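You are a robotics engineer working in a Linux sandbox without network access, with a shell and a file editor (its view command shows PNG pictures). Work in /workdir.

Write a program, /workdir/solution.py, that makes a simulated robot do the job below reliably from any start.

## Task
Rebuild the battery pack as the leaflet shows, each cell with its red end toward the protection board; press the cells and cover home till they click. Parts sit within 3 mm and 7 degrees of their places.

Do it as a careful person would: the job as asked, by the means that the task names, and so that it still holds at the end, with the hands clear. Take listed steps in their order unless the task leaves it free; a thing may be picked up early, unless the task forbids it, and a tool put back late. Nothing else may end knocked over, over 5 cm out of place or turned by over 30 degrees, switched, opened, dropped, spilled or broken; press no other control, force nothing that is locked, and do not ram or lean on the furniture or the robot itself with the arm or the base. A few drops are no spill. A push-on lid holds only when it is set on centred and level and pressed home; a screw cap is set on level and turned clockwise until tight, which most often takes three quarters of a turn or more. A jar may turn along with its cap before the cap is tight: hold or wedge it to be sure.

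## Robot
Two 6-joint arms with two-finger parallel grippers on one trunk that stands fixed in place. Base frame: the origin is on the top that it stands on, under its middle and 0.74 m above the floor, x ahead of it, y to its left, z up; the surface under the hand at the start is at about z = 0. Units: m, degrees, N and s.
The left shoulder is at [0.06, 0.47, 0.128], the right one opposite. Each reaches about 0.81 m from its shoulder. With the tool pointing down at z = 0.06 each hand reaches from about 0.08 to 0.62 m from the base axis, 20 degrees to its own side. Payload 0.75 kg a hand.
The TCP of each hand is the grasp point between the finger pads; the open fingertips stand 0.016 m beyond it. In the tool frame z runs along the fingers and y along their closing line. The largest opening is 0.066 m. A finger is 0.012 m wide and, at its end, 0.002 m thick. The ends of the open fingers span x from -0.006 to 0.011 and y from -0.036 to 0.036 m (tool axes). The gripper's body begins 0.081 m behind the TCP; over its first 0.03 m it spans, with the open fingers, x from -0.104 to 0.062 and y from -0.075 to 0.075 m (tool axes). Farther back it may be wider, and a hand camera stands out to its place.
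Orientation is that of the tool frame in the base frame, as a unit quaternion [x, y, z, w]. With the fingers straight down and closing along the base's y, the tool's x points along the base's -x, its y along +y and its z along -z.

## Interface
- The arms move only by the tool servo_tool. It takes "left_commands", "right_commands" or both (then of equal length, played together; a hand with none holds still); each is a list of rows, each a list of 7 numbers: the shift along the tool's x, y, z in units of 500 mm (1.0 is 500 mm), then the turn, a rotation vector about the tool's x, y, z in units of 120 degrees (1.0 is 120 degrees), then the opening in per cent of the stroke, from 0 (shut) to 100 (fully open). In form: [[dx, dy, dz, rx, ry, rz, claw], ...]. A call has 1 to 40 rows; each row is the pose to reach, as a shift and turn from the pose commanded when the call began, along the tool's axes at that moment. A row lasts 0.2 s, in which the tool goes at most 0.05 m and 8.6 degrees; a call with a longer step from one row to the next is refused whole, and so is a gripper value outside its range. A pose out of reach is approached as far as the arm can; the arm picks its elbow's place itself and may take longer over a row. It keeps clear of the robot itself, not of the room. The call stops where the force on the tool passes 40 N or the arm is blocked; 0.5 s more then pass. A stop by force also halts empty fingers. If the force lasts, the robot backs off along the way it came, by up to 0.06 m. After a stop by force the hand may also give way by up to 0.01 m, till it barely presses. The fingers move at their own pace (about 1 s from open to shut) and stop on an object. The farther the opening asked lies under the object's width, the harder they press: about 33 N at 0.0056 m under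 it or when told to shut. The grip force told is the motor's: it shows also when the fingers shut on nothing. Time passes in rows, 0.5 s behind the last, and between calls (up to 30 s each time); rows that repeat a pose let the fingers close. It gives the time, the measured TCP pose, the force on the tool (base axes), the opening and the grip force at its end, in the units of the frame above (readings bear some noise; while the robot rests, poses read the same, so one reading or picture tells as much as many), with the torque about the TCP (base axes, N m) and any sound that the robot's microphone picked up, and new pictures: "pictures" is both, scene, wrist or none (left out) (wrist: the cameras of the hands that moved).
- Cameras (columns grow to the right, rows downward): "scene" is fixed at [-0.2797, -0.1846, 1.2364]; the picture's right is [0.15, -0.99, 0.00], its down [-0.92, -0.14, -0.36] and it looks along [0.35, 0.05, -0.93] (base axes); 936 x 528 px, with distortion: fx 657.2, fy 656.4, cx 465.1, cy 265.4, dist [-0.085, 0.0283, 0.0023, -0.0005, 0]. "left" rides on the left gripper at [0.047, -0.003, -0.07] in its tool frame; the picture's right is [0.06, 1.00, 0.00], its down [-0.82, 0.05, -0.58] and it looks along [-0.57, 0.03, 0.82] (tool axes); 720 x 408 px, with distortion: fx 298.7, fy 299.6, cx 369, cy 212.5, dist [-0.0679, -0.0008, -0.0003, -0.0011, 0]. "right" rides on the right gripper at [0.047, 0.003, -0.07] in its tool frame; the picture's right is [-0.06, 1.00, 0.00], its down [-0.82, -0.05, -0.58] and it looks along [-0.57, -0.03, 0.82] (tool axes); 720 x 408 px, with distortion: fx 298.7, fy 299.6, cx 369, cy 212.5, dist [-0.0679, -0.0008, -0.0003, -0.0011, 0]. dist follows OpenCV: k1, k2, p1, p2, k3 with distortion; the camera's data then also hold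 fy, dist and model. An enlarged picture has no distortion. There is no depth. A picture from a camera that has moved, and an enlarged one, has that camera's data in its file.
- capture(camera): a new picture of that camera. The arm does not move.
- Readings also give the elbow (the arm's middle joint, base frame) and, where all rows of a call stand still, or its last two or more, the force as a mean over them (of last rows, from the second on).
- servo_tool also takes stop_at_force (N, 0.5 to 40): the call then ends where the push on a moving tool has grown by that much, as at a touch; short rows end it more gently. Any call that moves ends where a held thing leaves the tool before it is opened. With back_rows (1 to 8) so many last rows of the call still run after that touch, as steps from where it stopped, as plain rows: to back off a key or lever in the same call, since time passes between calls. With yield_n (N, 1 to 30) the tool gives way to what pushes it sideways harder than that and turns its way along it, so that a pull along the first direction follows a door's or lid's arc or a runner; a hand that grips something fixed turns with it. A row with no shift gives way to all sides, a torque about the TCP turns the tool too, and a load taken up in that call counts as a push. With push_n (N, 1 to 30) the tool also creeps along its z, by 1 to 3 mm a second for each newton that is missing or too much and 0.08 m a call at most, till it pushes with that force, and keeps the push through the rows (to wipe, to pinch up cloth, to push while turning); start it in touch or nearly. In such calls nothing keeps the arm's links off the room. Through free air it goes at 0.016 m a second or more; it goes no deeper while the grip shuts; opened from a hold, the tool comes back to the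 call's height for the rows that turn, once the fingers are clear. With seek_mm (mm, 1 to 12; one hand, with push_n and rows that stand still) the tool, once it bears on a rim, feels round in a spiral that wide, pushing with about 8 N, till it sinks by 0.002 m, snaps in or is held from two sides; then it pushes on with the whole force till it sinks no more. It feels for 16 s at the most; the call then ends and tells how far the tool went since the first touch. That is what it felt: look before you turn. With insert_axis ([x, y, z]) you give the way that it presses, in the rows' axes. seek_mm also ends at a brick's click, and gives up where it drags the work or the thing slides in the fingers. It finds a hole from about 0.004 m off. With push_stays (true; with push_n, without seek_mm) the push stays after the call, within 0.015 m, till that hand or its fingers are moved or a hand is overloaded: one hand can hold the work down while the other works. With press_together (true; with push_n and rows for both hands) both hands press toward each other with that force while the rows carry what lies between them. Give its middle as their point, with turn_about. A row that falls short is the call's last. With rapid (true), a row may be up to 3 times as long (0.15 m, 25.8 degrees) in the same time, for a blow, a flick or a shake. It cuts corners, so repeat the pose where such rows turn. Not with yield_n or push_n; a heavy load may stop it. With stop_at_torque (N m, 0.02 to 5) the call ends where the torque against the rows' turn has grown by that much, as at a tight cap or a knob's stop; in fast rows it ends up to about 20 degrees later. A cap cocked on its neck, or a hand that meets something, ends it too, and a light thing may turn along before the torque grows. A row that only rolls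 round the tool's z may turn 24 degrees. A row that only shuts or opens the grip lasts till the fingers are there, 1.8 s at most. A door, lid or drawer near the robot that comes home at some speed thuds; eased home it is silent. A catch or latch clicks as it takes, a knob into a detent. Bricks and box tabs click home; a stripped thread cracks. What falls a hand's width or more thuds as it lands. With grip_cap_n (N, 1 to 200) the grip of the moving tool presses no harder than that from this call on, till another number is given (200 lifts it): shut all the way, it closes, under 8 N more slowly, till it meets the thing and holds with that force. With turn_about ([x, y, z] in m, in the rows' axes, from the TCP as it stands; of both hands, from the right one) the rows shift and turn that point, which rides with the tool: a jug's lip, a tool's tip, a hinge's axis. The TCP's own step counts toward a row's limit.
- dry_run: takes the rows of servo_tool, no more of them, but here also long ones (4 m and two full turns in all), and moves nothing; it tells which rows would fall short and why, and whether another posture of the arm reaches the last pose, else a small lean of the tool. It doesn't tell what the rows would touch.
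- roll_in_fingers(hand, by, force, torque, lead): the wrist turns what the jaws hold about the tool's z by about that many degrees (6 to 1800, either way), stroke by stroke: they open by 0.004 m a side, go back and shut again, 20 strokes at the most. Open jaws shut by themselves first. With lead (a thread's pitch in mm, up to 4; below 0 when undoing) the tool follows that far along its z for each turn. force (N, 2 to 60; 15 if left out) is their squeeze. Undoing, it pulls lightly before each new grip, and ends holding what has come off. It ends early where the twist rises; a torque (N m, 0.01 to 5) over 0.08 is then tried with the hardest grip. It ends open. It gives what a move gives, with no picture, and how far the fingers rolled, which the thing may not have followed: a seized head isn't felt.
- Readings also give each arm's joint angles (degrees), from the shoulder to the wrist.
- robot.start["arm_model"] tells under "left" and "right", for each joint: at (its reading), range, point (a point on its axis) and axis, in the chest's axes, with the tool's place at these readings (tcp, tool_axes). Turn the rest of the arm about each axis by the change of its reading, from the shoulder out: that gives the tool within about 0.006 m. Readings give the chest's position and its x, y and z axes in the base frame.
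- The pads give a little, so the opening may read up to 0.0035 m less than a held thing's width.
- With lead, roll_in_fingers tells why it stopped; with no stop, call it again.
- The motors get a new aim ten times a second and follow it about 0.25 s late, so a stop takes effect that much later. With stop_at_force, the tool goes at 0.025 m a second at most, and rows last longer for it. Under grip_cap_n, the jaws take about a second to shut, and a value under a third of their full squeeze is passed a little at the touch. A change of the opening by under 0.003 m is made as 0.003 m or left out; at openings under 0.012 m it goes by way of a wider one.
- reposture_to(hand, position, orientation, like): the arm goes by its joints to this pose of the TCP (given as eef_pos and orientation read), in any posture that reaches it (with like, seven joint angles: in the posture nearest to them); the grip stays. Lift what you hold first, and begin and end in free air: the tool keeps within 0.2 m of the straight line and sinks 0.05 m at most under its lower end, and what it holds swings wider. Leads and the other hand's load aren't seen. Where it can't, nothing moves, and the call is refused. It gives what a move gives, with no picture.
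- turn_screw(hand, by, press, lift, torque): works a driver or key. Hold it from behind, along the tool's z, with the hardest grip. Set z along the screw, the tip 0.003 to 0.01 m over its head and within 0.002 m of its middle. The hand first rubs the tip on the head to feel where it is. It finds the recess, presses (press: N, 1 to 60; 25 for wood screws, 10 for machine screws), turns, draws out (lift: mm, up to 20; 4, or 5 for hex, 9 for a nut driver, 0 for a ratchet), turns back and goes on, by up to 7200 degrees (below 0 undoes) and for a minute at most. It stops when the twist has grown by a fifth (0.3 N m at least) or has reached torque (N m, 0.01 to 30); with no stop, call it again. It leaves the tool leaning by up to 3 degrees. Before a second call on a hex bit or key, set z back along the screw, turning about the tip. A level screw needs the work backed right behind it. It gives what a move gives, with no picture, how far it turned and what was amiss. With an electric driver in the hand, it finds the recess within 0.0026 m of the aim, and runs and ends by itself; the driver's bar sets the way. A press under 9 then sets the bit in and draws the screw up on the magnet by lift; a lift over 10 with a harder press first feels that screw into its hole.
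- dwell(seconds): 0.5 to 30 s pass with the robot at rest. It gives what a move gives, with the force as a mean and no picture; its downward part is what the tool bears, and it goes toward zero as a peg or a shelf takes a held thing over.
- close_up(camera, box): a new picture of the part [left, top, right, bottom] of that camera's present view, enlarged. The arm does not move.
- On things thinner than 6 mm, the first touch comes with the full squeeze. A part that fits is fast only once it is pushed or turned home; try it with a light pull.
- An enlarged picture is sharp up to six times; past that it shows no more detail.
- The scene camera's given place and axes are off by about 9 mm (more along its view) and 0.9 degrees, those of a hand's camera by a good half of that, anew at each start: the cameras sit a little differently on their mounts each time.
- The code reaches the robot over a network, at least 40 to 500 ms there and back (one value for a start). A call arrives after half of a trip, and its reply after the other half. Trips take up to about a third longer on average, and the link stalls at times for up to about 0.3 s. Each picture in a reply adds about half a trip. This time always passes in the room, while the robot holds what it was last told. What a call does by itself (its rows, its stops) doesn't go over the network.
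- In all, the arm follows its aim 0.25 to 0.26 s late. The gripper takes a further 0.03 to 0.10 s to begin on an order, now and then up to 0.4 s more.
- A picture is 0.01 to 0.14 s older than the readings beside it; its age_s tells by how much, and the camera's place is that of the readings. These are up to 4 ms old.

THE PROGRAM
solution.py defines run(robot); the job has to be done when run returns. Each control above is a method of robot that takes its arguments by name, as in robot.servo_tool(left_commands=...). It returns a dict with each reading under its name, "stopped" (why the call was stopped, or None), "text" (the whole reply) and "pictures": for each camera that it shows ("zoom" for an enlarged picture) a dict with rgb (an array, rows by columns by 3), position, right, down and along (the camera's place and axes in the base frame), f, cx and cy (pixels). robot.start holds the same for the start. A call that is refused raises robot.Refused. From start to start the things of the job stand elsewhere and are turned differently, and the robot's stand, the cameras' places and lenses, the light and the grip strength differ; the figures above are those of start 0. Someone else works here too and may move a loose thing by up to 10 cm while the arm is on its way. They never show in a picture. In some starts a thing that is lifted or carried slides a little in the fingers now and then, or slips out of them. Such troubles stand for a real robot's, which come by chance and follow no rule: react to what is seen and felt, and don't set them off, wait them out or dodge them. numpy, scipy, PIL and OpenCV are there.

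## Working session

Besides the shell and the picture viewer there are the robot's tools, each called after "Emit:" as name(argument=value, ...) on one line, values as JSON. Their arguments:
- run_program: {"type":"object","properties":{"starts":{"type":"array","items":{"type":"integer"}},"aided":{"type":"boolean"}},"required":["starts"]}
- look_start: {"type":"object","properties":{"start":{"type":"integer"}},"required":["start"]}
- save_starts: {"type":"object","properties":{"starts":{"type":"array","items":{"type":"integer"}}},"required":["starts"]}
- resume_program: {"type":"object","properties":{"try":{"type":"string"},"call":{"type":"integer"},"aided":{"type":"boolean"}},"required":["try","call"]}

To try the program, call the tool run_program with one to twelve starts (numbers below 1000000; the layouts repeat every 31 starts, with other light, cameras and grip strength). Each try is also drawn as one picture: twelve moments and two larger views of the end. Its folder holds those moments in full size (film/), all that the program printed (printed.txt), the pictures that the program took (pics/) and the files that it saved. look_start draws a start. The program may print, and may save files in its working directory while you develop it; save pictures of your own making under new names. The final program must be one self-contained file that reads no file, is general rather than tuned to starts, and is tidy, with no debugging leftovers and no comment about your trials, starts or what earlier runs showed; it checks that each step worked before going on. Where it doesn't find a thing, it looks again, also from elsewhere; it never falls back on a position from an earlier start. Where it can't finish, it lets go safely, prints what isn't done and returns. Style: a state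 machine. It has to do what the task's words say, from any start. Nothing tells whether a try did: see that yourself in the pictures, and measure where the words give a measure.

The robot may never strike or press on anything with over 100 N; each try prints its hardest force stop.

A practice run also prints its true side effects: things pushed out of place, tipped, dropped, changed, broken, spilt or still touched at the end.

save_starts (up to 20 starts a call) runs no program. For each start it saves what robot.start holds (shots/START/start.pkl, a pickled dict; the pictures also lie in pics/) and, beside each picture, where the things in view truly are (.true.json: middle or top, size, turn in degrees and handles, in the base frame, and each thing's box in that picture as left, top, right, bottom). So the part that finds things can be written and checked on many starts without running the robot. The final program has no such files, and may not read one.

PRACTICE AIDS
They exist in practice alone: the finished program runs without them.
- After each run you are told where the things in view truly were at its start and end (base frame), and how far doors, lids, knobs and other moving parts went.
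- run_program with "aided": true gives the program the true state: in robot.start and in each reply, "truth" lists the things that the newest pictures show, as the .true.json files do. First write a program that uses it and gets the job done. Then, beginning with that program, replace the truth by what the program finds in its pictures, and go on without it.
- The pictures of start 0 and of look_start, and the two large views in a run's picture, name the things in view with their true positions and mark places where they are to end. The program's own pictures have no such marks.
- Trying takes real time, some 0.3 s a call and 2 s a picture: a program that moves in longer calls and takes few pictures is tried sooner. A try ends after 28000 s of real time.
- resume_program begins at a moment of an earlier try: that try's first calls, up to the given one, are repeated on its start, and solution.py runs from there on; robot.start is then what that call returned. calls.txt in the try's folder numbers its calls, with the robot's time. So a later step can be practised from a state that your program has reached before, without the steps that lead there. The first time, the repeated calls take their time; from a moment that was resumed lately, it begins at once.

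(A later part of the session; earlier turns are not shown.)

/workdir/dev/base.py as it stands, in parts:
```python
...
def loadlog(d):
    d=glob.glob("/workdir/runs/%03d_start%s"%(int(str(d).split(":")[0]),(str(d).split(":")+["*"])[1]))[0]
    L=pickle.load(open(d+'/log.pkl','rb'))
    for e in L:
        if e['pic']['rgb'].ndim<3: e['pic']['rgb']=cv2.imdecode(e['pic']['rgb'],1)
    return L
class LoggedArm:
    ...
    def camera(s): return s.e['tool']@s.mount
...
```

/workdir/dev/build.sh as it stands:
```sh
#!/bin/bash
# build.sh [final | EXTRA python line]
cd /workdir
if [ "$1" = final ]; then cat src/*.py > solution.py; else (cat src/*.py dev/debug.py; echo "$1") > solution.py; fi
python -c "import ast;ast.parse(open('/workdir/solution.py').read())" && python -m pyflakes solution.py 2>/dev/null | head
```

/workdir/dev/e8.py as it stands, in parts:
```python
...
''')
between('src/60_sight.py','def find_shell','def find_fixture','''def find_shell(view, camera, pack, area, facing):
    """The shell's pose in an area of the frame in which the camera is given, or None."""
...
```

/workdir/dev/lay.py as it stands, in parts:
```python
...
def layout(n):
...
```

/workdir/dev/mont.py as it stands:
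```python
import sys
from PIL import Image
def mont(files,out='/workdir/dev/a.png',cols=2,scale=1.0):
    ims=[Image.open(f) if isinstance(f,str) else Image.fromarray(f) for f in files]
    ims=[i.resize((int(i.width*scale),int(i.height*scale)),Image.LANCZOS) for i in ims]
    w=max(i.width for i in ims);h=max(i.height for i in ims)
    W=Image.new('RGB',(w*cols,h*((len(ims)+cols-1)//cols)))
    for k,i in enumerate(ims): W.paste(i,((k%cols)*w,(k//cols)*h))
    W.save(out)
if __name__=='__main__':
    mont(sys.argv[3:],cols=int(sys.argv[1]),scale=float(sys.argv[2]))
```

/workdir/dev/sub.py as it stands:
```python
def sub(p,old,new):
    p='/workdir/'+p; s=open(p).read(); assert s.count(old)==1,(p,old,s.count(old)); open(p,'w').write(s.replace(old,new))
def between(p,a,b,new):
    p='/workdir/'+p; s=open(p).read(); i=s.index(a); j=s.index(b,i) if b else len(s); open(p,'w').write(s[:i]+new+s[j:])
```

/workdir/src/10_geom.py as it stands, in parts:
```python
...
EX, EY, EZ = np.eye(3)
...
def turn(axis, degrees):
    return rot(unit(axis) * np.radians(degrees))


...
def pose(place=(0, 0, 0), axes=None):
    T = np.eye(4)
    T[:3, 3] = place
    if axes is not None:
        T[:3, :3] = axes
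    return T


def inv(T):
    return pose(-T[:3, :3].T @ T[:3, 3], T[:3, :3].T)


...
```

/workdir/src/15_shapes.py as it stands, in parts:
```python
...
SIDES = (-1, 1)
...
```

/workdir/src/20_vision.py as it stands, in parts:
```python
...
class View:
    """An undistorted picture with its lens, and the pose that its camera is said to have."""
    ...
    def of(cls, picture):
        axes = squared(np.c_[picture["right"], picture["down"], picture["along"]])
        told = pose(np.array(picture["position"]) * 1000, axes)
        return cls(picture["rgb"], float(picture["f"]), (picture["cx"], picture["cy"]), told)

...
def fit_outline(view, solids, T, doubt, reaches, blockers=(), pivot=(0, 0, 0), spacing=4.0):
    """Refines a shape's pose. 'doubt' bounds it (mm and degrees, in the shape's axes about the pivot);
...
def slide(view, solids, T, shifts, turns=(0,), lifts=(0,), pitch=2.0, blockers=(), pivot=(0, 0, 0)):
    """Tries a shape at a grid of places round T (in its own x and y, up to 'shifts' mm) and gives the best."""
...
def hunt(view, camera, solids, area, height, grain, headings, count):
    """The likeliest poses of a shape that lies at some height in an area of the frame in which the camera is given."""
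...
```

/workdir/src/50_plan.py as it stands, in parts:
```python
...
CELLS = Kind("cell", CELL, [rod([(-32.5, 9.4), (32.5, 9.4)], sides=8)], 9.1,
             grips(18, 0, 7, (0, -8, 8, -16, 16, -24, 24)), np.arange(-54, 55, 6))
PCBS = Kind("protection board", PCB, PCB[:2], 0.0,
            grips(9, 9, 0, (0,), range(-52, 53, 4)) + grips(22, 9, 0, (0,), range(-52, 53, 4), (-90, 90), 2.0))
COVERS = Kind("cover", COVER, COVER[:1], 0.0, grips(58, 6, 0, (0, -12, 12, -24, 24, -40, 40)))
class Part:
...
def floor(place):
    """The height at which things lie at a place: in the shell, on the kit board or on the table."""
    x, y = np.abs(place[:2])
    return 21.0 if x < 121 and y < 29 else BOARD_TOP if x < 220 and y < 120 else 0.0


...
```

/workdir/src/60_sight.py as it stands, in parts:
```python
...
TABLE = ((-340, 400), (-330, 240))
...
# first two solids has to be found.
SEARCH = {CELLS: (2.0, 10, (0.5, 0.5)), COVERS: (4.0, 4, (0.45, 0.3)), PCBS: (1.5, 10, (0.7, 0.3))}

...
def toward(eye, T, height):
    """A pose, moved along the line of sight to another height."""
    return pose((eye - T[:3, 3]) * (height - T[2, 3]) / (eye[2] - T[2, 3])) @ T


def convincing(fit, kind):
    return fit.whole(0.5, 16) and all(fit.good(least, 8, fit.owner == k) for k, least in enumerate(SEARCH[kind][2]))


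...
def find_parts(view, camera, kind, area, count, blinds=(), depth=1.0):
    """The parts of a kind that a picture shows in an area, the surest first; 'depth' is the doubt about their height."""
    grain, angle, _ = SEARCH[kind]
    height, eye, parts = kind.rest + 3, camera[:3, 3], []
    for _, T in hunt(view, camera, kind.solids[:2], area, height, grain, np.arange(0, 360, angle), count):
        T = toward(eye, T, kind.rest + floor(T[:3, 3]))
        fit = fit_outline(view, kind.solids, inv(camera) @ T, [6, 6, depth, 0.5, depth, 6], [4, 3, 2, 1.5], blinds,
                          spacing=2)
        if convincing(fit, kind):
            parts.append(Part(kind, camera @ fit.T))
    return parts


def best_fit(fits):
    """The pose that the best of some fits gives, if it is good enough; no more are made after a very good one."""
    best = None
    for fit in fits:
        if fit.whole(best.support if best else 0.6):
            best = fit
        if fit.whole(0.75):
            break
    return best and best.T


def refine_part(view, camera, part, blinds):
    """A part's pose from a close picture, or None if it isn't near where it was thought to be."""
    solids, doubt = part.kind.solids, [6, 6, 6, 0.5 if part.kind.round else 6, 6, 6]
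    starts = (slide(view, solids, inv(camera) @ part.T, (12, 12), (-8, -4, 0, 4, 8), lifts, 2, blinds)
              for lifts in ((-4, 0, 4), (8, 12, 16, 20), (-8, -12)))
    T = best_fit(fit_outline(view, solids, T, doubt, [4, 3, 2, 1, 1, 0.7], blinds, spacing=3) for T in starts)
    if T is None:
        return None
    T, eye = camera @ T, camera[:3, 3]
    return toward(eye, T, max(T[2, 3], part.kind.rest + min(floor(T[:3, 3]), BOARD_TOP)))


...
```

```bash
cd /workdir; cat src/70_job*
```

```text
# ---------------------------------------------------------------- the job, as a state machine

PARK = (270, 480, 250)  # in the base frame, to the arm's own side
SHELL_AREA = ((100, 450), (-220, 220))  # in the base frame
# What else stands on the table: the shape that is looked for, the shape that is kept clear of, and where to look.
FIXTURES = {"leaflet": (LEAFLET_FACE, LEAFLET, ((-120, 150), (110, 230))), "tray": (TRAY[:1], TRAY, ((-470, -340), (10, 200)))}
# Views of the shell for calibrating: fingertips' x and height, yaw, pitch and lean, mirrored for the left arm.
CALIBRATION_VIEWS = ((70, 95, 0, 0, 0), (70, 60, 0, 0, -15), (20, 55, 0, -18, 0), (95, 60, 0, 12, 8),
                     (30, 60, 180, 0, 0), (60, 80, 180, 10, 12), (50, 70, 45, 0, 0))
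PUSHES = (9, 15, 21, 28, 35, 42)  # newtons, asked one after the other till the click
MOST_TRIES, MOST_MISSES, MOST_SEARCHES, MOST_REFUSALS = 12, 3, 3, 4


class Job:
    """Each state is a method that returns the next state, or None at the end."""

    def __init__(self, robot):
        self.robot = robot
        self.arms = [Arm(robot, side) for side in ("right", "left")]
        self.bench = Bench(self.arms)
        self.calibration = self.scene = None
        self.uncalibrated = list(self.arms)
        self.ghosts = []  # parts that the scene camera showed, but that a hand's camera didn't find
        self.plan = self.way = None
        self.inspected = False
        self.hold = None  # the tool's pose in the frame of the part that it holds
        self.shell = np.eye(4)  # the shell's pose as the working hand last saw it
        self.searches = self.refusals = 0
        self.trouble = None

    def run(self):
        state = self.begin
        while state is not None:
            try:
                state = state()
            except self.robot.Refused:
                self.refusals += 1
                if self.refusals > 2 * MOST_REFUSALS:
                    state = self.report
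                elif self.refusals > MOST_REFUSALS or self.scene is None:
                    state = self.give_up("the robot refused its orders")
                else:
                    state = self.recover

    # ------------------------------------------------------------ moving about

    def parking(self, arm):
        return arm.base @ pose(np.multiply(PARK, (1, -arm.sign, 1)), DOWN)

    def route(self, arm, T):
        load = np.zeros((0, 3))
        if self.hold is not None and arm is self.plan.arm:
            load = move(inv(self.hold), self.plan.part.kind.points)
        return self.bench.route(arm, arm.solve(T), load)

    def park(self, *arms):
        for arm in arms:
            if not arm.parked:
                arm.opening = STROKE if arm.width > STROKE - 2 else arm.opening
                path = self.route(arm, self.parking(arm))
                arm.parked = path is not None and arm.sweep(path)
        return all(arm.parked for arm in arms)

    def travel(self, arm, T, then=()):
        """Takes a hand to a pose, if the robot will let it go there and on through further poses."""
        if not self.park(*[other for other in self.arms if other is not arm]):
            return False
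        path = self.route(arm, T)
        if path is None or not arm.reaches(np.vstack([path, *[arm.solve(further) for further in then]])):
            self.bench.barred.append((arm, T))
            return False
        arm.parked = False
        return arm.sweep(path)

    def holding(self):
        return self.hold is not None and -4.5 < self.plan.arm.width - self.plan.width < 1.5

    def let_go(self):
        """Opens the fingers a little and takes them up and away."""
        arm, self.hold = self.plan.arm, None
        arm.grip(min(self.plan.width + SLACK, STROKE))
        arm.glide(raised(arm.tool(), 30))

    def look_at(self, point, distance, frame=None):
        """Brings a hand's camera over a point; gives the arm and its picture."""
        arm, T = self.bench.vantage(np.array(point, float), distance)
        if arm is not None:
            arm.opening = STROKE
        return (arm, arm.look(frame)) if arm is not None and self.travel(arm, T) else (None, None)

    # ------------------------------------------------------------ finding out where things are

    def begin(self):
        """Takes both hands out of the view and finds the shell, which all other places are measured from."""
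        for arm in self.arms:
            arm.parked = arm.glide(raised(arm.tool(), 20), self.parking(arm), pace=25)
        told = View.of(self.robot.start["pictures"]["scene"]).told
        for view in self.overviews(told):
            shell = find_shell(view, view.told, SHELL, SHELL_AREA, -90)
            if shell is not None:
                self.scene, self.calibration = inv(shell) @ told, Calibration(self.arms, inv(flattened(shell)))
                return self.survey
        return self.give_up("the shell was not found")

    def overviews(self, told):
        """Pictures of where the shell may stand: the scene camera's, then those of the hands from above."""
        for margin in (150, 400):
            yield close_up(self.robot, "scene", move(inv(told), area_corners(np.add(SHELL_AREA, (-margin, margin)))))
        for arm, y in product(self.arms, (200, 80)):
            arm.glide(pose((200, -arm.sign * y, 250), DOWN), pace=25)
            view = arm.look()
            arm.parked = arm.glide(self.parking(arm), pace=25)
            yield view

    def note(self, view, camera, area, blinds=(), depth=1.0, ghosts=()):
        """Adds the missing parts that a picture shows to those known."""
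        for kind in SEARCH:
            for part in find_parts(view, camera, kind, area, 12, blinds, depth) if self.missing(kind) else ():
                taken = [solid for other in self.bench.loose + self.bench.placed()
                         if other.kind is kind or kind is PCBS for solid in other.bulk()]
                taken += [solid for solids in self.bench.fixtures.values() for solid in solids]
                column = part.T[:3, 3] + np.outer(np.arange(-10, 11, 5), EZ)
                known = any(solid.depth(column).min() < 0 for solid in taken)
                false = any(ghost.kind is kind and gap(ghost.T, part.T)[0] < 5 for ghost in ghosts)
                if self.missing(kind) and not known and not false:
                    self.bench.loose.append(part)

    def note_fixtures(self, view, camera, blinds=()):
        for name, (face, solids, area) in FIXTURES.items():
            T = None if name in self.bench.fixtures else find_fixture(view, camera, face, area, blinds)
            if T is not None:
                self.bench.fixtures[name] = [solid.at(T) for solid in solids]

    def keep_centred(self, shell, tolerance):
        """If the shell has been shifted, measures all places from it anew. Gives its pose after that."""
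        if shell is None or np.abs(move(shell, JIG[0].corners) - JIG[0].corners)[:, :2].max() < tolerance:
            return shell
        back = inv(flattened(shell))
        self.scene = back @ self.scene
        self.calibration.rebase(back)
        self.bench.fixtures = {name: [solid.at(back) for solid in solids] for name, solids in self.bench.fixtures.items()}
        return back @ shell

    def missing(self, kind):
        return self.bench.wanted(kind) - sum(part.kind is kind for part in self.bench.loose)

    def survey(self):
        """Finds the leaflet, the tray and the loose parts with the scene camera."""
        self.park(*self.arms)
        if len(self.bench.fixtures) < len(FIXTURES):
            frame = np.vstack([move(pose((*np.mean(area, 1), 0)), surround(np.eye(4), solids, 60))
                               for _, solids, area in FIXTURES.values()])
            self.note_fixtures(close_up(self.robot, "scene", move(inv(self.scene), frame)), self.scene)
        view = close_up(self.robot, "scene", move(inv(self.scene), area_corners(TABLE)))
        self.keep_centred(find_shell(view, self.scene, self.bench.pack(), ((-130, 130), (-130, 130)), 0), 8)
        self.bench.loose = []
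        self.note(view, self.scene, TABLE, ghosts=self.ghosts)
        return self.calibrate if self.uncalibrated else self.search

    def calibrate(self):
        """Lets one hand look at the shell from several sides, to learn where its fingers and camera truly are."""
        arm, views, sights = self.uncalibrated[0], [], 0
        arm.opening = STROKE
        for x, z, yaw, pitch, lean in CALIBRATION_VIEWS:
            shifts = np.arange(-30, 121, 15)
            poses = np.array([hand((arm.sign * (x + shift), 0, z), yaw + 90 - 90 * arm.sign, pitch, arm.sign * lean + more)
                              for more in (0, -10 * arm.sign, 10 * arm.sign) for shift in shifts])
            costs = np.concatenate([(shifts / 30) ** 2 + extra for extra in (0, 3, 3)])
            _, T = self.bench.cheapest(poses, costs, STROKE, [arm])
            if sights == 5 or T is None or not self.travel(arm, T):
                continue
            views.append(arm.look())
            self.calibration.add_tip(arm, fit_fingertips(views, arm))
            fit = fit_shell(views[-1], arm, SHELL, 12 if sights else 54)
            if fit.good(0.6, 150):
                self.calibration.add(arm, fit)
                sights += 1
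        if sights < 3 or arm not in self.calibration.tips:
            return self.give_up(f"the {arm.side} hand could not make out the shell")
        self.uncalibrated.pop(0)
        return self.calibrate if self.uncalibrated else self.search

    def search(self):
        """Looks with the hands' cameras for things that the scene camera didn't show; for parts first round the mast."""
        for name, (_, _, area) in FIXTURES.items():
            arm, view = (None, None) if name in self.bench.fixtures else self.look_at((*np.mean(area, 1), 0), 350)
            if view is not None:
                self.note_fixtures(view, arm.camera(), arm.blinds())
        mast = self.arms[0].base[:2, 3]
        stations = product(*[np.arange(low + 70, high, 140) for low, high in TABLE])
        for x, y in sorted(stations, key=lambda station: np.linalg.norm(station - mast - (0, 100))):
            if not any(self.missing(kind) for kind in SEARCH):
                return self.choose
            arm, view = self.look_at((x, y, 10), 260)
            if view is not None:
                self.note(view, arm.camera(), ((x - 180, x + 180), (y - 180, y + 180)), arm.blinds(), 4.0)
        self.ghosts, self.searches = [], self.searches + 1
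        return self.choose

    # ------------------------------------------------------------ bringing one part to its seat

    def choose(self):
        """Picks the next part, its seat, the arm and the grip."""
        if all(seat.filled for seat in self.bench.seats):
            return self.finish
        plans = self.bench.plans()
        if not plans:
            return self.survey if self.searches < MOST_SEARCHES else self.give_up("a part was not found")
        self.plan = plans[0]
        if not np.isfinite(self.plan.cost):
            return self.retry(self.plan.seat, self.reconsider)
        if self.plan.part.kind is COVERS and not self.plan.part.astray():
            return self.retry(self.plan.seat, self.take_aim if self.inspected else self.inspect)
        return self.retry(self.plan.seat, self.approach)

    def retry(self, seat, state):
        seat.tries += 1
        return state if seat.tries <= MOST_TRIES else self.give_up(f"the {seat.name} took too many tries")

    def reconsider(self):
        """No grip seems to work: measures the part closely, and gives the grips that failed another chance."""
        part, self.bench.barred = self.plan.part, []
        arm, view = self.look_at(part.T[:3, 3], 150, surround(part.T, part.kind.solids, 25))
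        if view is not None and not self.measure(view, arm, part):
            self.ghosts.append(part)
            return self.survey
        return self.choose

    def measure(self, view, arm, part):
        """Corrects a loose part's pose from a hand's picture; tells whether the picture shows it."""
        others = [solid.at(inv(arm.camera())) for solid in self.bench.obstacles(part)]
        T = refine_part(view, arm.camera(), part, arm.blinds() + others)
        if T is not None:
            part.T = Part(part.kind, T).T
        return T is not None

    def inspect(self):
        """Makes sure that all sits right before the cover goes on."""
        inside, arm, view = self.bench.seats[:-1], None, None
        for seat in inside:
            if view is None or not seat.holds(self.seated(view, arm, seat)):
                arm, view = self.look_at(seat.poses[0][:3, 3], 150)
                if view is not None and not (self.sight_shell(view, arm) and seat.holds(self.seated(view, arm, seat))):
                    seat.filled, view = seat.holds(self.examine(seat), 3, 3, 7), None
        self.inspected = all(seat.filled for seat in inside)
        return self.take_aim if self.inspected else self.survey

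    def take_aim(self):
        """Sights the shell with the empty hand, from where the cover will hide it."""
        plan, arm = self.plan, self.plan.arm
        arm.opening = STROKE
        there = self.travel(arm, plan.seat.ways[0, 0] @ inv(plan.part.T) @ plan.grasp)
        return self.approach if there and self.sight_shell(arm.look(), arm) else self.survey

    def examine(self, seat):
        """Looks closely at a seat; gives the pose of a part that lies in it or nearly so, or None."""
        part = Part(seat.kind, raised(seat.poses[0], 4))
        self.bench.loose.append(part)
        arm, view = self.look_at(part.T[:3, 3], 150, surround(part.T, seat.kind.solids, 25))
        self.bench.loose.remove(part)
        if view is None:
            return None
        self.sight_shell(view, arm, [solid.at(inv(arm.camera()) @ part.T) for solid in seat.kind.solids])
        T = self.seated(view, arm, seat)
        return T if seat.holds(T) else refine_part(view, inv(self.shell) @ arm.camera(), part, arm.blinds())

    def sight_shell(self, view, arm, load=()):
        """Notes where a hand's picture shows the shell; tells whether it does."""
        T = best_fit(fit_shell(view, arm, self.bench.pack(), search, load) for search in (0, 9, 30))
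        self.shell = np.eye(4) if T is None else self.keep_centred(arm.camera() @ T, 4)
        return T is not None

    def seated(self, view, arm, seat):
        """The pose of a part that a hand's picture shows in a seat, or None."""
        return find_seated(view, inv(self.shell) @ arm.camera(), seat, arm.blinds())

    def approach(self):
        """Hovers over the part and measures it with the hand's camera."""
        arm, part = self.plan.arm, self.plan.part
        for _ in range(3):
            plan, hover = self.plan, self.plan.grasp @ pose((0, 0, -HOVER))
            arm.opening = min(plan.width + 28, STROKE)
            if not self.travel(arm, hover, (plan.grasp, raised(plan.grasp, LIFT))):
                self.bench.barred.append((arm, plan.grasp))
                return self.choose
            if not self.measure(arm.look(surround(part.T, part.kind.solids, 14)), arm, part):
                self.bench.barred.append((arm, plan.grasp))
                return self.look_around
            self.plan = self.bench.replan(plan)
            distance, angle = gap(self.plan.grasp, plan.grasp)
            if not np.isfinite(self.plan.cost) or self.plan.arm is not arm:
                break
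            if distance < 18 and angle < 20:
                return self.grasp
        return self.choose

    def look_around(self):
        """The part isn't where it was: looks for it nearby, else over the whole table."""
        arm, lost = self.plan.arm, self.plan.part
        self.bench.loose.remove(lost)
        arm.opening = STROKE
        arm.glide(raised(arm.tool(), 40))
        area = lost.T[:2, 3:] + (-150, 150)
        self.note(arm.look(), arm.camera(), area, arm.blinds(), 6.0)
        if not self.missing(lost.kind):
            return self.choose
        self.ghosts.append(lost)
        return self.survey

    def grasp(self):
        """Closes the fingers on the part and lifts it."""
        plan, arm = self.plan, self.plan.arm
        near = plan.grasp @ pose((0, 0, -20))
        arm.opening = min(plan.width + SLACK, STROKE)
        arm.glide(near)
        arm.settle(near, 1.0, 1.5)
        arm.glide(plan.grasp, pace=5)
        if gap(arm.tool(), plan.grasp)[0] < 7:
            arm.settle(plan.grasp, 1.5, 1.0, 2, 2)
            if arm.bearing:
                arm.glide(raised(arm.tool(), arm.above(plan.grasp)))
            arm.grip(0)
            held = inv(arm.tool()) @ plan.part.T
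            held[1, 3] = 0
            self.take(held)
        if not self.holding():
            self.bench.barred.append((arm, plan.grasp))
            self.let_go()
            return self.choose
        self.bench.loose.remove(plan.part)
        arm.glide(raised(arm.tool(), LIFT))
        return self.carry

    def take(self, held):
        self.hold = inv(unrolled(held, -EZ) if self.plan.part.kind.round else held)

    def best_way(self):
        plan = self.plan
        costs = self.bench.layings(plan.seat, self.hold[None], np.array([plan.width]))[plan.arm][:, 0]
        costs += [gap(plan.arm.tool(), way[0] @ self.hold)[1] / 90 for way in plan.seat.ways]
        return plan.seat.ways[costs.argmin()] if np.isfinite(costs.min()) and self.bench.ready(plan.seat) else None

    def carry(self):
        """Brings the part over its seat, and measures both the part in the fingers and the shell."""
        plan, arm, kind = self.plan, self.plan.arm, self.plan.part.kind
        for _ in range(3):
            self.way = self.best_way()
            if not self.holding() or self.way is None or not self.travel(arm, self.way[0] @ self.hold):
                break
            view = arm.look(surround(arm.tool() @ inv(self.hold), kind.solids, 22))
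            held = refine_held(view, arm, kind, inv(self.hold))
            if held is None:
                break
            self.take(held)
            load = [solid.at(inv(arm.mount) @ held) for solid in kind.solids]
            if kind is not COVERS and not self.sight_shell(view, arm, load):
                break
            self.way = self.best_way()
            if self.way is not None and gap(arm.tool(), self.way[0] @ self.hold)[1] < 20:
                return self.lay
        return self.recover

    def lay(self):
        """Lowers the part into its seat and lets go."""
        seat, arm = self.plan.seat, self.plan.arm
        goals = self.shell @ self.way @ self.hold
        arm.clicked = False
        for goal in goals[1:seat.free]:
            arm.glide(goal, pace=4)
            arm.settle(goal, 0.7, 1.3, 0.6 if seat.kind is COVERS else 1.2, 4)
            if arm.bearing:
                return self.back_off
        arm.glide(*goals[seat.free:], pace=3)
        if not self.holding():
            return self.recover
        if (inv(self.shell) @ arm.tool() @ inv(self.hold) - seat.poses[0])[2, 3] > seat.proud:
            return self.back_off
        self.let_go()
        seat.clicked, seat.presses = arm.clicked, 0
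        return self.check if seat.top is None else self.press

    def press(self):
        """Pushes on the part with the fingertips, harder and harder till it clicks: on its middle, then toward its ends."""
        seat, worker = self.plan.seat, self.plan.arm
        opening, reach = (9, 15) if seat.kind.round else (20, 70)
        spot = seat.poses[0][:2, 3] + ((0, -reach, reach)[seat.presses], 0)
        seat.presses += 1
        angles = np.array(list(product((0, 180), (0, -8, 8, -16, 16), (0, -4, 4, -8, 8, -12, 12))))
        poses = np.array([hand((*spot, seat.top + 14), *each) for each in angles])
        costs = (angles[:, 1] / 8) ** 2 + (angles[:, 2] / 4) ** 2 + (poses[:, :3, 0] @ worker.tool()[:3, 0] < 0)
        arm, T = self.bench.cheapest(poses, costs, opening, self.arms)
        if arm is None:
            return self.check
        arm.opening, arm.clicked = opening, seat.clicked
        T = self.shell @ T if arm is worker else T
        if not self.travel(arm, T):
            return self.check
        arm.settle(T, 1.0, 2.0)
        arm.glide(raised(T, -9.5), pace=3)
        sunk = arm.push(PUSHES, move(T, TIP)[2] - 7) < move(T, TIP)[2] - 12
        arm.glide(raised(arm.tool(), 20))
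        seat.clicked = arm.clicked
        seat.filled = seat.clicked and sunk
        return self.choose if seat.filled else self.check

    def check(self):
        """Looks whether the part sits in its seat. If it nearly does it is pressed again, else it counts as loose."""
        seat = self.plan.seat
        T = self.examine(seat)
        seat.filled = seat.holds(T) and (seat.top is None or seat.clicked)
        if seat.filled:
            return self.choose
        if seat.top is not None and seat.presses < 3 and seat.holds(T, 4, 9, 9):
            return self.press
        if T is None:
            return self.survey
        self.bench.loose.append(Part(seat.kind, T))
        return self.choose

    # ------------------------------------------------------------ when something has gone amiss

    def back_off(self):
        """The part has met something on its way in: lifts it for another try or, after some, starts afresh."""
        plan = self.plan
        plan.arm.glide(raised(plan.arm.tool(), 25))
        plan.misses += 1
        return self.retry(plan.seat, self.carry if plan.misses < MOST_MISSES else self.recover)

    def put_down(self):
        """Sets a part that is still in the fingers down on a free spot."""
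        arm = self.plan.arm
        for _ in range(3):
            spot = self.bench.resting_place(self.plan, self.hold) if self.holding() else None
            if spot is not None and self.travel(arm, raised(spot, 30) @ self.hold):
                arm.glide(raised(spot, 5) @ self.hold)
                break
        if self.holding():
            T = arm.tool() @ inv(self.hold)
            arm.glide(raised(arm.tool(), floor(T[:3, 3]) + self.plan.part.kind.rest - T[2, 3]), pace=4)
        self.let_go()

    def recover(self):
        if self.hold is not None:
            self.put_down()
        return self.survey

    def give_up(self, trouble):
        self.trouble = trouble
        return self.finish

    def finish(self):
        """Lets go of everything and takes the hands away."""
        if self.hold is not None:
            self.put_down()
        if self.scene is not None:
            self.park(*self.arms)
        return self.report

    def report(self):
        left = [seat.name for seat in self.bench.seats if not seat.filled]
        print(f"Stopped because {self.trouble}. Not done: {', '.join(left)}." if left else "The pack is assembled.")


def run(robot):
    Job(robot).run()
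```

```bash
cd /workdir/dev; cat t37.py; cat sub.py; cat base.py; cat lg.sh; cat debug.py
```

```text
from base import *
from lay import layout
import os
def test(args):
    r,variants=args
    L=loadlog(r); e=[x for x in L if x['name']=='survey'][1]; view=View.of(e['pic']); camera=e['scene']
    l=layout(int(r.split(':')[1])%31); tr={CELLS:l['cells'],PCBS:[l['board']] if 'board' in l else [],COVERS:[l['cover']]}
    out=[]
    for kind in (CELLS,PCBS,COVERS):
        grain,angle,_=SEARCH[kind]; height,eye=kind.rest+3,camera[:3,3]
        for s,T in hunt(view,camera,kind.solids[:2],TABLE,height,grain,np.arange(0,360,angle),12):
            T=toward(eye,T,kind.rest+floor(T[:3,3])); real=any(np.hypot(*(T-t)[:2,3])<10 for t in tr[kind]); row=[]
            for v in variants:
                T0=inv(camera)@T
                if v[0]: T0=slide(view,kind.solids[:2],T0,(8,2),(-4,0,4),(0,),v[0])
                fit=fit_outline(view,kind.solids,T0,[6,6,1,0.5,v[2],6],v[1],(),spacing=2)
                row.append((convincing(fit,kind),fit.support))
            out.append((r,kind.name[:2],s,real,T[:2,3],row))
    return out
if __name__=='__main__':
    from multiprocessing import Pool
    V=[(0,[4,3,2,1.5],1),(0,[6,4,3,2,1.5],1),(1.0,[4,3,2,1.5],1),(1.0,[4,3,2,1.5],3),(2.0,[4,3,2,1.5],1)]
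    runs=['%d:%s'%(int(d[:3]),d[9:]) for d in sorted(os.listdir('../runs')) if int(d[:3])>=int(sys.argv[1]) and os.path.exists('../runs/'+d+'/log.pkl')]
    with Pool(2) as P: R=sum(P.map(test,[(r,V) for r in runs]),[])
    for k,v in enumerate(V): print(v,'found',sum(x[3] and x[5][k][0] for x in R),'of',sum(x[3] for x in R),'false',sum((not x[3]) and x[5][k][0] for x in R))
    for x in R:
        if any(y[0]!=x[3] for y in x[5]): print(x[0],x[1],'%.2f'%x[2],x[3],x[4],*['%d/%.2f'%y for y in x[5]])
    for n in ('ce','pr','co'): print(n,'true scores',np.sort([x[2] for x in R if x[3] and x[1]==n])[:6],'false',np.sort([x[2] for x in R if not x[3] and x[1]==n])[-6:])
def sub(p,old,new):
    p='/workdir/'+p; s=open(p).read(); assert s.count(old)==1,(p,old,s.count(old)); open(p,'w').write(s.replace(old,new))
def between(p,a,b,new):
    p='/workdir/'+p; s=open(p).read(); i=s.index(a); j=s.index(b,i) if b else len(s); open(p,'w').write(s[:i]+new+s[j:])
import glob,pickle,sys,time,json,os
def load(upto='99'):
    src=''.join(open(f).read() for f in sorted(glob.glob('/workdir/src/*.py')) if os.path.basename(f)[:2]<=upto)
    g={}; exec(compile(src,'solution','exec'),g); return g
globals().update({k:v for k,v in load(os.environ.get('UPTO','99')).items() if k!='__builtins__'})
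np.set_printoptions(precision=2,suppress=True,linewidth=170)
from PIL import Image
sys.path.insert(0,'/workdir/dev')
from mont import mont
def overlay(view,solids,T,blockers=(),up=1,img=None,reach=3):
    if img is None: img=cv2.resize(view.rgb.astype(np.uint8),None,fx=up,fy=up,interpolation=cv2.INTER_CUBIC)
    tags,points,_,inward,target,strength=match(view,solids,T,reach,blockers)
    px=view.pixels(move(T,points)); miss=((target-px)*inward).sum(1)
    for p,m,s in zip(px,miss,strength):
        q=np.round((p+0.5)*up-0.5).astype(int)
        cv2.rectangle(img,tuple(map(int,q)),tuple(map(int,q+(up>1))),(0,255,0) if (abs(m)<1.2 and s>.25) else (255,0,255),-1)
    return img
def undist(p):
    K=np.array([[p['f'],0,p['cx']],[0,p.get('fy',p['f']),p['cy']],[0,0,1]]); K2=K.copy(); K2[1,1]=p['f']
    q=dict(p); q['rgb']=cv2.undistort(np.ascontiguousarray(p['rgb']),K,np.array(p['dist']),None,K2); return View.of(q)
def loadlog(d):
    d=glob.glob("/workdir/runs/%03d_start%s"%(int(str(d).split(":")[0]),(str(d).split(":")+["*"])[1]))[0]
    L=pickle.load(open(d+'/log.pkl','rb'))
    for e in L:
        if e['pic']['rgb'].ndim<3: e['pic']['rgb']=cv2.imdecode(e['pic']['rgb'],1)
    return L
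class LoggedArm:
    def __init__(s,e): s.e=e; s.mount=e['mount']; s.width=e['w']
    def camera(s): return s.e['tool']@s.mount
    def tool(s): return s.e['tool']
    def blinds(s): return [x.at(inv(s.mount)) for x in fingers(s.width)]
KINDS={k.name:k for k in (CELLS,PCBS,COVERS)} if 'COVERS' in globals() else {}
def gam(im): return (255*(np.clip(im,0,255)/255)**0.7).astype(np.uint8)
#!/bin/bash
# lg.sh RUN START : filtered log
grep -v "glide True\|settle True\|lead_for \|pic \|width" /workdir/runs/$(printf %03d $1)_start$2/log.txt


# ================= dev logging (not part of the final program)
import pickle as _pk, re as _re, time as _time, traceback as _tb, io as _io
np.set_printoptions(precision=1, suppress=True, linewidth=200)
_LOG, _OUT, _J, _N, _T = [], [], [], [0], []
def _p(*a): _OUT.append(' '.join(x if isinstance(x, str) else ('%.2f' % x if isinstance(x, (float, np.floating)) else str(x)) for x in a))
def _xt(r): return [l for l in r['text'].split('\n') if not _re.match(r'(left|right)_(eef_pos|orientation|ft_force|moment|gripper_width|finger_force|joint angles|elbow|mean force):|time:|stops so far|chest |(left|right) joints allow', l)]
def _f(T): return '(%.1f %.1f %.1f|y%.1f p%.1f r%.1f)' % (*T[:3, 3], heading(T[:3, 0]), np.degrees(np.arcsin(T[2, 0])), np.degrees(np.arcsin(T[2, 1])))
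def _h(T): return '(%.1f %.1f %.1f|t%.0f)' % (*move(T, TIP), tilt(T))
class _Robot:
    def __init__(s, r): s.r, s.start, s.Refused, s.last = r, r.start, r.Refused, None
    def servo_tool(s, **k):
        _N[0] += 1
        if _N[0] > globals().get('MAX_CALLS', 750): raise RuntimeError('dev cap')
        try: t = _time.time(); r = s.r.servo_tool(**k); _T.append(('s', len(list(k.values())[0]), _time.time() - t, r['time']))
        except s.Refused as e: _p('   REFUSED', str(e)[:200]); raise
        s.last = r; side = list(k)[0].split('_')[0]; F = np.array(r[side + '_ft_force'])
        if _xt(r) or r['stopped'] or np.linalg.norm(F) > 22: _p('   ! call', _N[0], side, r['stopped'], str(_xt(r))[:260], F)
        return r
    def dry_run(s, **k):
        _N[0] += 1; t = _time.time(); r = s.r.dry_run(**k); _T.append(('d', len(list(k.values())[0]), _time.time() - t, 0))
        if 'short' in r['text']: _p('   dry', r['text'][:300])
        return r
    def close_up(s, **k):
        _N[0] += 1; t = _time.time(); r = s.r.close_up(**k); _T.append((k['camera'], r['pictures']['zoom']['f'], _time.time() - t, 0)); p = dict(r['pictures']['zoom']); p['rgb'] = cv2.imencode('.jpg', np.ascontiguousarray(p['rgb']), [1, 96, cv2.IMWRITE_JPEG_SAMPLING_FACTOR, cv2.IMWRITE_JPEG_SAMPLING_FACTOR_444])[1]
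        e = dict(name=_STATE[0], camera=k['camera'], pic=p, truth=r.get('truth'), scene=_J[0].scene, base=_J[0].arms[0].base)
        for a in _J[0].arms:
            if a.side == k['camera']: e.update(q=a.q, w=a.width, tool=a.tool(), mount=a.mount, hold=_J[0].hold)
        e['placed'] = [(x.kind.name, x.T) for x in _J[0].bench.placed()]; e['loose'] = [(x.kind.name, x.T) for x in _J[0].bench.loose]
        if _J[0].plan: e['part'] = (_J[0].plan.part.kind.name, _J[0].plan.part.T)
        _LOG.append(e); _p('   pic', len(_LOG) - 1, k['camera'], 'f%.0f' % p['f']); return r
_STATE = ['']
def _wrap_state(name):
    fn = getattr(Job, name)
    def w(s):
        _STATE[0] = name; t = _time.process_time(); _p('>', name, 'call', _N[0]); nxt = fn(s)
        if name == 'choose' and s.plan: _p('   plan', s.plan.seat.name, s.plan.arm.side, s.plan.cost, _f(s.plan.part.T), _h(s.plan.grasp), 'try', s.plan.seat.tries)
        if name in ('survey', 'search', 'look_around'): _p('   loose', *[x.kind.name[:2] + _f(x.T) for x in s.bench.loose])
        if name == 'approach' and s.plan: _p('   plan', s.plan.arm.side, s.plan.cost, _h(s.plan.grasp))
        if name == 'grasp': _p('   width', s.plan.arm.width, 'held', _f(inv(s.hold)) if s.hold is not None else None)
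        if name == 'calibrate': _p('   x', s.calibration.x, 'res', np.abs(s.calibration.misses(s.calibration.x)[30:]).max())
        _SEQ.append(name); _CPU[name] = _CPU.get(name, 0) + _time.process_time() - t
        return nxt
    setattr(Job, name, w)
_SEQ, _CPU = [], {}
for _n in 'begin survey calibrate search choose reconsider inspect take_aim approach look_around grasp carry lay back_off press check recover finish'.split():
    if hasattr(Job, _n): _wrap_state(_n)
_kc = Job.keep_centred
def _kc2(s, shell, tol):
    r = _kc(s, shell, tol)
    if r is not shell: _p('   RECENTRED', _f(shell))
    return r
Job.keep_centred = _kc2
_fo = fit_outline; _FITS = []
def fit_outline(*a, **k):
    f = _fo(*a, **k); _FITS.append(f); return f
def _wrap_fn(name, show):
    fn = globals()[name]
    def w(*a, **k):
        _FITS.clear(); r = fn(*a, **k); _p('  ', name, show(r, *a), *['%.2f/%d(e%.2f/%d)' % (f.support, len(f.found), f.found[f.ends].mean() if f.ends.any() else 0, f.ends.sum()) for f in _FITS[:6]]); return r
    globals()[name] = w
_o = lambda r, *a: None if r is None else _f(r)
_wrap_fn('refine_part', _o); _wrap_fn('refine_held', _o); _wrap_fn('find_fixture', _o); _wrap_fn('find_shell', _o)
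_wrap_fn('fit_shell', lambda r, v, arm, *a: unstep(inv(r.hinge) @ arm.camera() @ r.T @ r.hinge) / DEGREES)
_wrap_fn('fit_fingertips', lambda r, *a: move(r.T, TIP)); _wrap_fn('find_seated', lambda r, v, c, seat, b: '%s %s %s' % (seat.holds(r), seat.name, _f(c @ _FITS[-1].T)))
def _wrap_arm(name, show):
    fn = getattr(Arm, name)
    def w(s, *a, **k):
        r = fn(s, *a, **k); _p('     ', name, r, *show(s, *a)); return r
    setattr(Arm, name, w)
_F = lambda s: np.array(_J[0].robot.last[s.side + '_ft_force'])
_wrap_arm('settle', lambda s, T, *a: (move(s.tool(), TIP) - move(T, TIP), gap(s.tool(), T)[1]))
_wrap_arm('glide', lambda s, *T: (_h(s.tool()), move(s.tool(), TIP) - move(T[-1], TIP), _F(s)))
_wrap_arm('grip', lambda s, o: (o, s.width, _h(s.tool())))
_wrap_arm('lead_for', lambda s, o: (o, _h(s.tool()), _F(s)))
def run(robot):
    t0 = _time.time(); j = Job(_Robot(robot)); _J.append(j)
    if 'STOP_AT' in globals(): setattr(Job, STOP_AT, lambda s: s.finish)
    try: j.run()
    except Exception: _p(_tb.format_exc()); print(_tb.format_exc()[-300:])
    finally:
        _p('cpu', str({k: round(v) for k, v in _CPU.items()}))
        open('log.txt', 'w').write('\n'.join(_OUT) + '\n'); _pk.dump(_LOG, open('log.pkl', 'wb')); _pk.dump((t0, _time.time(), _T), open('time.pkl', 'wb'))
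        print(''.join(x[:2] + ' ' for x in _SEQ if x not in ('grasp', 'carry', 'lay', 'approach')), len(_LOG), 'pics', _N[0], 'calls')
```

```bash
cd /workdir/dev; cat > t38.py <<'E'
from base import *
from lay import layout
import os
def test(r):
    L=loadlog(r); e=[x for x in L if x['name']=='survey'][1]; view=View.of(e['pic']); camera=e['scene']
    l=layout(int(r.split(':')[1])%31); tr={CELLS:l['cells'],PCBS:[l['board']] if 'board' in l else [],COVERS:[l['cover']]}
    out=[]
    for kind in (CELLS,PCBS,COVERS):
        grain,angle,_=SEARCH[kind]; height,eye=kind.rest+3,camera[:3,3]
        for s,T in hunt(view,camera,kind.solids[:2],TABLE,height,grain,np.arange(0,360,angle),12):
            T=toward(eye,T,kind.rest+floor(T[:3,3]))
            fit=fit_outline(view,kind.solids,inv(camera)@T,[6,6,1,0.5,1,6],[6,4,3,2,1.5],(),spacing=2)
            T=camera@fit.T; real=any(np.hypot(*(T-t)[:2,3])<10 for t in tr[kind])
            out.append((r,kind.name[:2],s,real,T[:2,3],convincing(fit,kind),fit.support,[fit.found[fit.owner==k].mean() if (fit.owner==k).any() else 0 for k in (0,1)],fit.found[fit.ends].mean() if fit.ends.any() else 0))
    return out
if __name__=='__main__':
    from multiprocessing import Pool
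    runs=['%d:%s'%(int(d[:3]),d[9:]) for d in sorted(os.listdir('../runs')) if int(d[:3])>=int(sys.argv[1]) and os.path.exists('../runs/'+d+'/log.pkl')]
    with Pool(2) as P: R=sum(P.map(test,runs),[])
    pickle.dump(R,open('t38.pkl','wb'))
    for n in ('ce','pr','co'):
        print(n,'true, worst'); 
        for x in sorted([x for x in R if x[1]==n and x[3]],key=lambda x:x[6])[:7]: print('  ',x[0],'%.2f'%x[2],x[4],x[5],'%.2f'%x[6],np.array(x[7]),'%.2f'%x[8])
        print(n,'false, best')
        for x in sorted([x for x in R if x[1]==n and not x[3]],key=lambda x:(-x[5],-x[6]))[:7]: print('  ',x[0],'%.2f'%x[2],x[4],x[5],'%.2f'%x[6],np.array(x[7]),'%.2f'%x[8])
E
time python t38.py 15
```

```text
ce true, worst
   16:27 0.82 [ -11.24 -161.76] True 0.55 [0.52 0.59] 0.65
   17:60 0.68 [   6.5  -186.36] False 0.56 [0.43 1.  ] 0.67
   16:27 0.96 [  38.57 -191.42] True 0.58 [0.52 0.71] 0.68
   16:3 0.40 [-137.67  -92.35] True 0.60 [0.55 0.73] 0.69
   16:25 0.97 [-141.19 -168.03] True 0.61 [0.5 1. ] 0.71
   16:4 0.83 [  11.95 -148.9 ] True 0.64 [0.58 0.75] 0.72
   16:7 0.75 [-205.4   131.06] True 0.67 [0.62 0.85] 0.65
ce false, bestTraceback (most recent call last):
  File "/workdir/dev/t38.py", line 25, in <module>
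    for x in sorted([x for x in R if x[1]==n and not x[3]],key=lambda x:(-x[5],-x[6]))[:7]: print('  ',x[0],'%.2f'%x[2],x[4],x[5],'%.2f'%x[6],np.array(x[7]),'%.2f'%x[8])
             ~~~~~~^^^^^^^^^^^^^^^^^^^^^^^^^^^^^^^^^^^^^^^^^^^^^^^^^^^^^^^^^^^^^^^^^^^
  File "/workdir/dev/t38.py", line 25, in <lambda>
    for x in sorted([x for x in R if x[1]==n and not x[3]],key=lambda x:(-x[5],-x[6]))[:7]: print('  ',x[0],'%.2f'%x[2],x[4],x[5],'%.2f'%x[6],np.array(x[7]),'%.2f'%x[8])
                                                                         ^^^^^
TypeError: The numpy boolean negative, the `-` operator, is not supported, use the `~` operator or the logical_not function instead.

real	0m8.371s
user	0m15.548s
sys	0m0.551s
```

```bash
cd /workdir/dev; sed -i 's/(-x\[5\],-x\[6\])/(-int(x[5]),-x[6])/' t38.py; python t38.py 15
```

```text
ce true, worst
   16:27 0.82 [ -11.24 -161.76] True 0.55 [0.52 0.59] 0.65
   17:60 0.68 [   6.5  -186.36] False 0.56 [0.43 1.  ] 0.67
   16:27 0.96 [  38.57 -191.42] True 0.58 [0.52 0.71] 0.68
   16:3 0.40 [-137.67  -92.35] True 0.60 [0.55 0.73] 0.69
   16:25 0.97 [-141.19 -168.03] True 0.61 [0.5 1. ] 0.71
   16:4 0.83 [  11.95 -148.9 ] True 0.64 [0.58 0.75] 0.72
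   16:7 0.75 [-205.4   131.06] True 0.67 [0.62 0.85] 0.65
ce false, best
   16:30 0.24 [ 162.28 -100.45] False 0.81 [1.   0.43] 0.74
   15:0 0.13 [-37.67 -81.78] False 0.77 [1.   0.29] 0.67
   16:22 0.17 [  30.65 -110.8 ] False 0.76 [0.98 0.3 ] 0.67
   15:13 0.16 [-191.68   75.7 ] False 0.76 [0.98 0.  ] 0.69
   16:1 0.21 [  66.83 -102.39] False 0.75 [0.93 0.15] 0.75
   16:27 0.13 [162.96 -84.98] False 0.75 [0.97 0.33] 0.68
   16:22 0.19 [-192.2    75.76] False 0.75 [0.98 0.  ] 0.68
pr true, worst
   16:29 0.22 [ 183.11 -132.72] True 0.58 [0.7  0.47] 0.61
   16:1 0.14 [240.48 -83.05] False 0.70 [0.65 0.91] 0.52
   17:60 0.33 [ 181.63 -132.18] True 0.70 [0.7  0.83] 0.55
   16:30 0.39 [231.54 -77.86] True 0.71 [0.85 0.54] 0.68
   16:4 0.20 [ 204.57 -134.9 ] True 0.75 [0.97 0.52] 0.73
   17:37 0.33 [229.02  -5.59] True 0.82 [0.84 0.9 ] 0.85
   16:6 0.44 [227.83  -5.41] True 0.82 [0.97 0.71] 0.70
pr false, best
   17:37 0.21 [ 58.31 -95.45] True 0.73 [0.84 0.76] 0.40
   17:37 0.21 [ 54.08 -86.45] True 0.65 [0.86 0.52] 0.40
   16:25 0.16 [ 36.88 -80.28] False 0.70 [0.81 0.62] 0.30
   16:25 0.17 [ 46.59 -80.15] False 0.68 [0.78 0.67] 0.26
   16:27 0.29 [-109.82 -140.11] False 0.66 [0.83 0.38] 0.29
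   16:7 0.14 [  69.47 -102.32] False 0.66 [0.84 0.45] 0.29
   16:30 0.22 [161.24 -98.2 ] False 0.65 [0.85 0.44] 0.26
co true, worst
   16:3 0.94 [20.2  88.19] True 0.97 [0.96 1.  ] 0.88
   16:6 0.98 [19.97 88.83] True 0.98 [0.98 1.  ] 0.93
   16:29 0.98 [19.87 88.81] True 0.99 [0.98 1.  ] 1.00
   16:1 0.99 [19.73 88.81] True 0.99 [0.98 1.  ] 0.95
   16:22 0.93 [132.52 103.73] True 1.00 [1. 1.] 0.99
   15:0 0.99 [20.01 89.07] True 1.00 [1. 1.] 1.00
   15:13 1.00 [19.95 88.59] True 1.00 [1. 1.] 1.00
co false, best
   16:1 0.83 [-10.23  88.82] True 0.84 [0.76 1.  ] 0.40
   15:13 0.71 [-10.16  88.48] True 0.81 [0.72 1.  ] 0.39
   16:17 0.53 [-10.17  89.14] True 0.81 [0.72 1.  ] 0.38
   16:7 0.64 [-31.21 102.15] True 0.81 [0.71 1.  ] 0.41
   16:4 0.70 [-10.22  88.71] True 0.81 [0.71 1.  ] 0.38
   16:30 0.73 [-10.5   88.87] True 0.80 [0.71 1.  ] 0.39
   16:27 0.70 [-9.83 89.12] True 0.80 [0.71 1.  ] 0.40
```

```bash
cd /workdir/dev; cat > e11.py <<'E'
from sub import *
sub('src/60_sight.py',"COVERS: (4.0, 4, (0.45, 0.3)), PCBS: (1.5, 10, (0.7, 0.3))}","COVERS: (4.0, 4, (0.65, 0.5)), PCBS: (1.5, 10, (0.65, 0.3))}")
between('src/60_sight.py',"    height, eye, parts = kind.rest + 3","def best_fit",'''    height, eye, found = kind.rest + 3, camera[:3, 3], []
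    for score, T in hunt(view, camera, kind.solids[:2], area, height, grain, np.arange(0, 360, angle), count):
        T = inv(camera) @ toward(eye, T, kind.rest + floor(T[:3, 3]))
        fit = fit_outline(view, kind.solids, T, [6, 6, depth, 0.5, depth, 6], [6, 4, 3, 2, 1.5], blinds, spacing=2)
        if convincing(fit, kind):
            found.append((score * fit.support, Part(kind, camera @ fit.T)))
    return [part for _, part in sorted(found, key=lambda pair: -pair[0])]


''')
between('src/60_sight.py',"    starts = (slide(view, solids, inv(camera) @ part.T, (12, 12)","    T = best_fit(fit_outline(view, solids, T, doubt, [4, 3, 2, 1, 1, 0.7]",'''    guesses = [(0, (-4, 0, 4)), (0, (8, 12, 16, 20)), (0, (-8, -12)), *[(side * 9, (-4, 0, 4, 8)) for side in SIDES]]
    starts = (slide(view, solids, inv(camera) @ part.T @ pose(axes=turn(EY, slope)), (12, 12), (-8, -4, 0, 4, 8), lifts, 2,
                    blinds) for slope, lifts in guesses)
''')
E
python e11.py; ./build.sh; cat t36.py; python t36.py 2>&1 | tail -20
```

```text
# re-fit PCB pictures (approach/carry/check) with 'light' and 'cream'
from base import *
import base
G=refine_part.__globals__
_fo=G['fit_outline']; F=[]
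def fo(*a,**k):
    f=_fo(*a,**k); F.append(f); return f
G['fit_outline']=fo
f=lambda T:'None' if T is None else '(%.1f %.1f %.1f|%.1f p%.1f r%.1f)'%(*T[:3,3],heading(T[:3,0]),np.degrees(np.arcsin(T[2,0])),np.degrees(np.arcsin(T[2,1])))
for r in sys.argv[1:]:
    L=loadlog(r)
    for i,e in enumerate(L):
        if e['name'] not in ('approach','carry') or e['part'][0][0]!='p': continue
        v=View.of(e['pic']); a=LoggedArm(e); out=[]
        others=[s.at(inv(a.camera())@T) for n,T in e['loose'] if n[0]!='p' for s in KINDS[n].bulk]
        for tint in ('light','cream'):
            PCB[1].tint=tint; F.clear()
            T=refine_part(v,a.camera(),Part(PCBS,e['part'][1]),a.blinds()+others) if e['name']=='approach' else refine_held(v,a,PCBS,inv(e['hold']))
            out.append(f(T)+' '+' '.join('%.2f'%x.support for x in F))
        print(r,i,e['name'][:2],'%-58s %s'%tuple(out))
```

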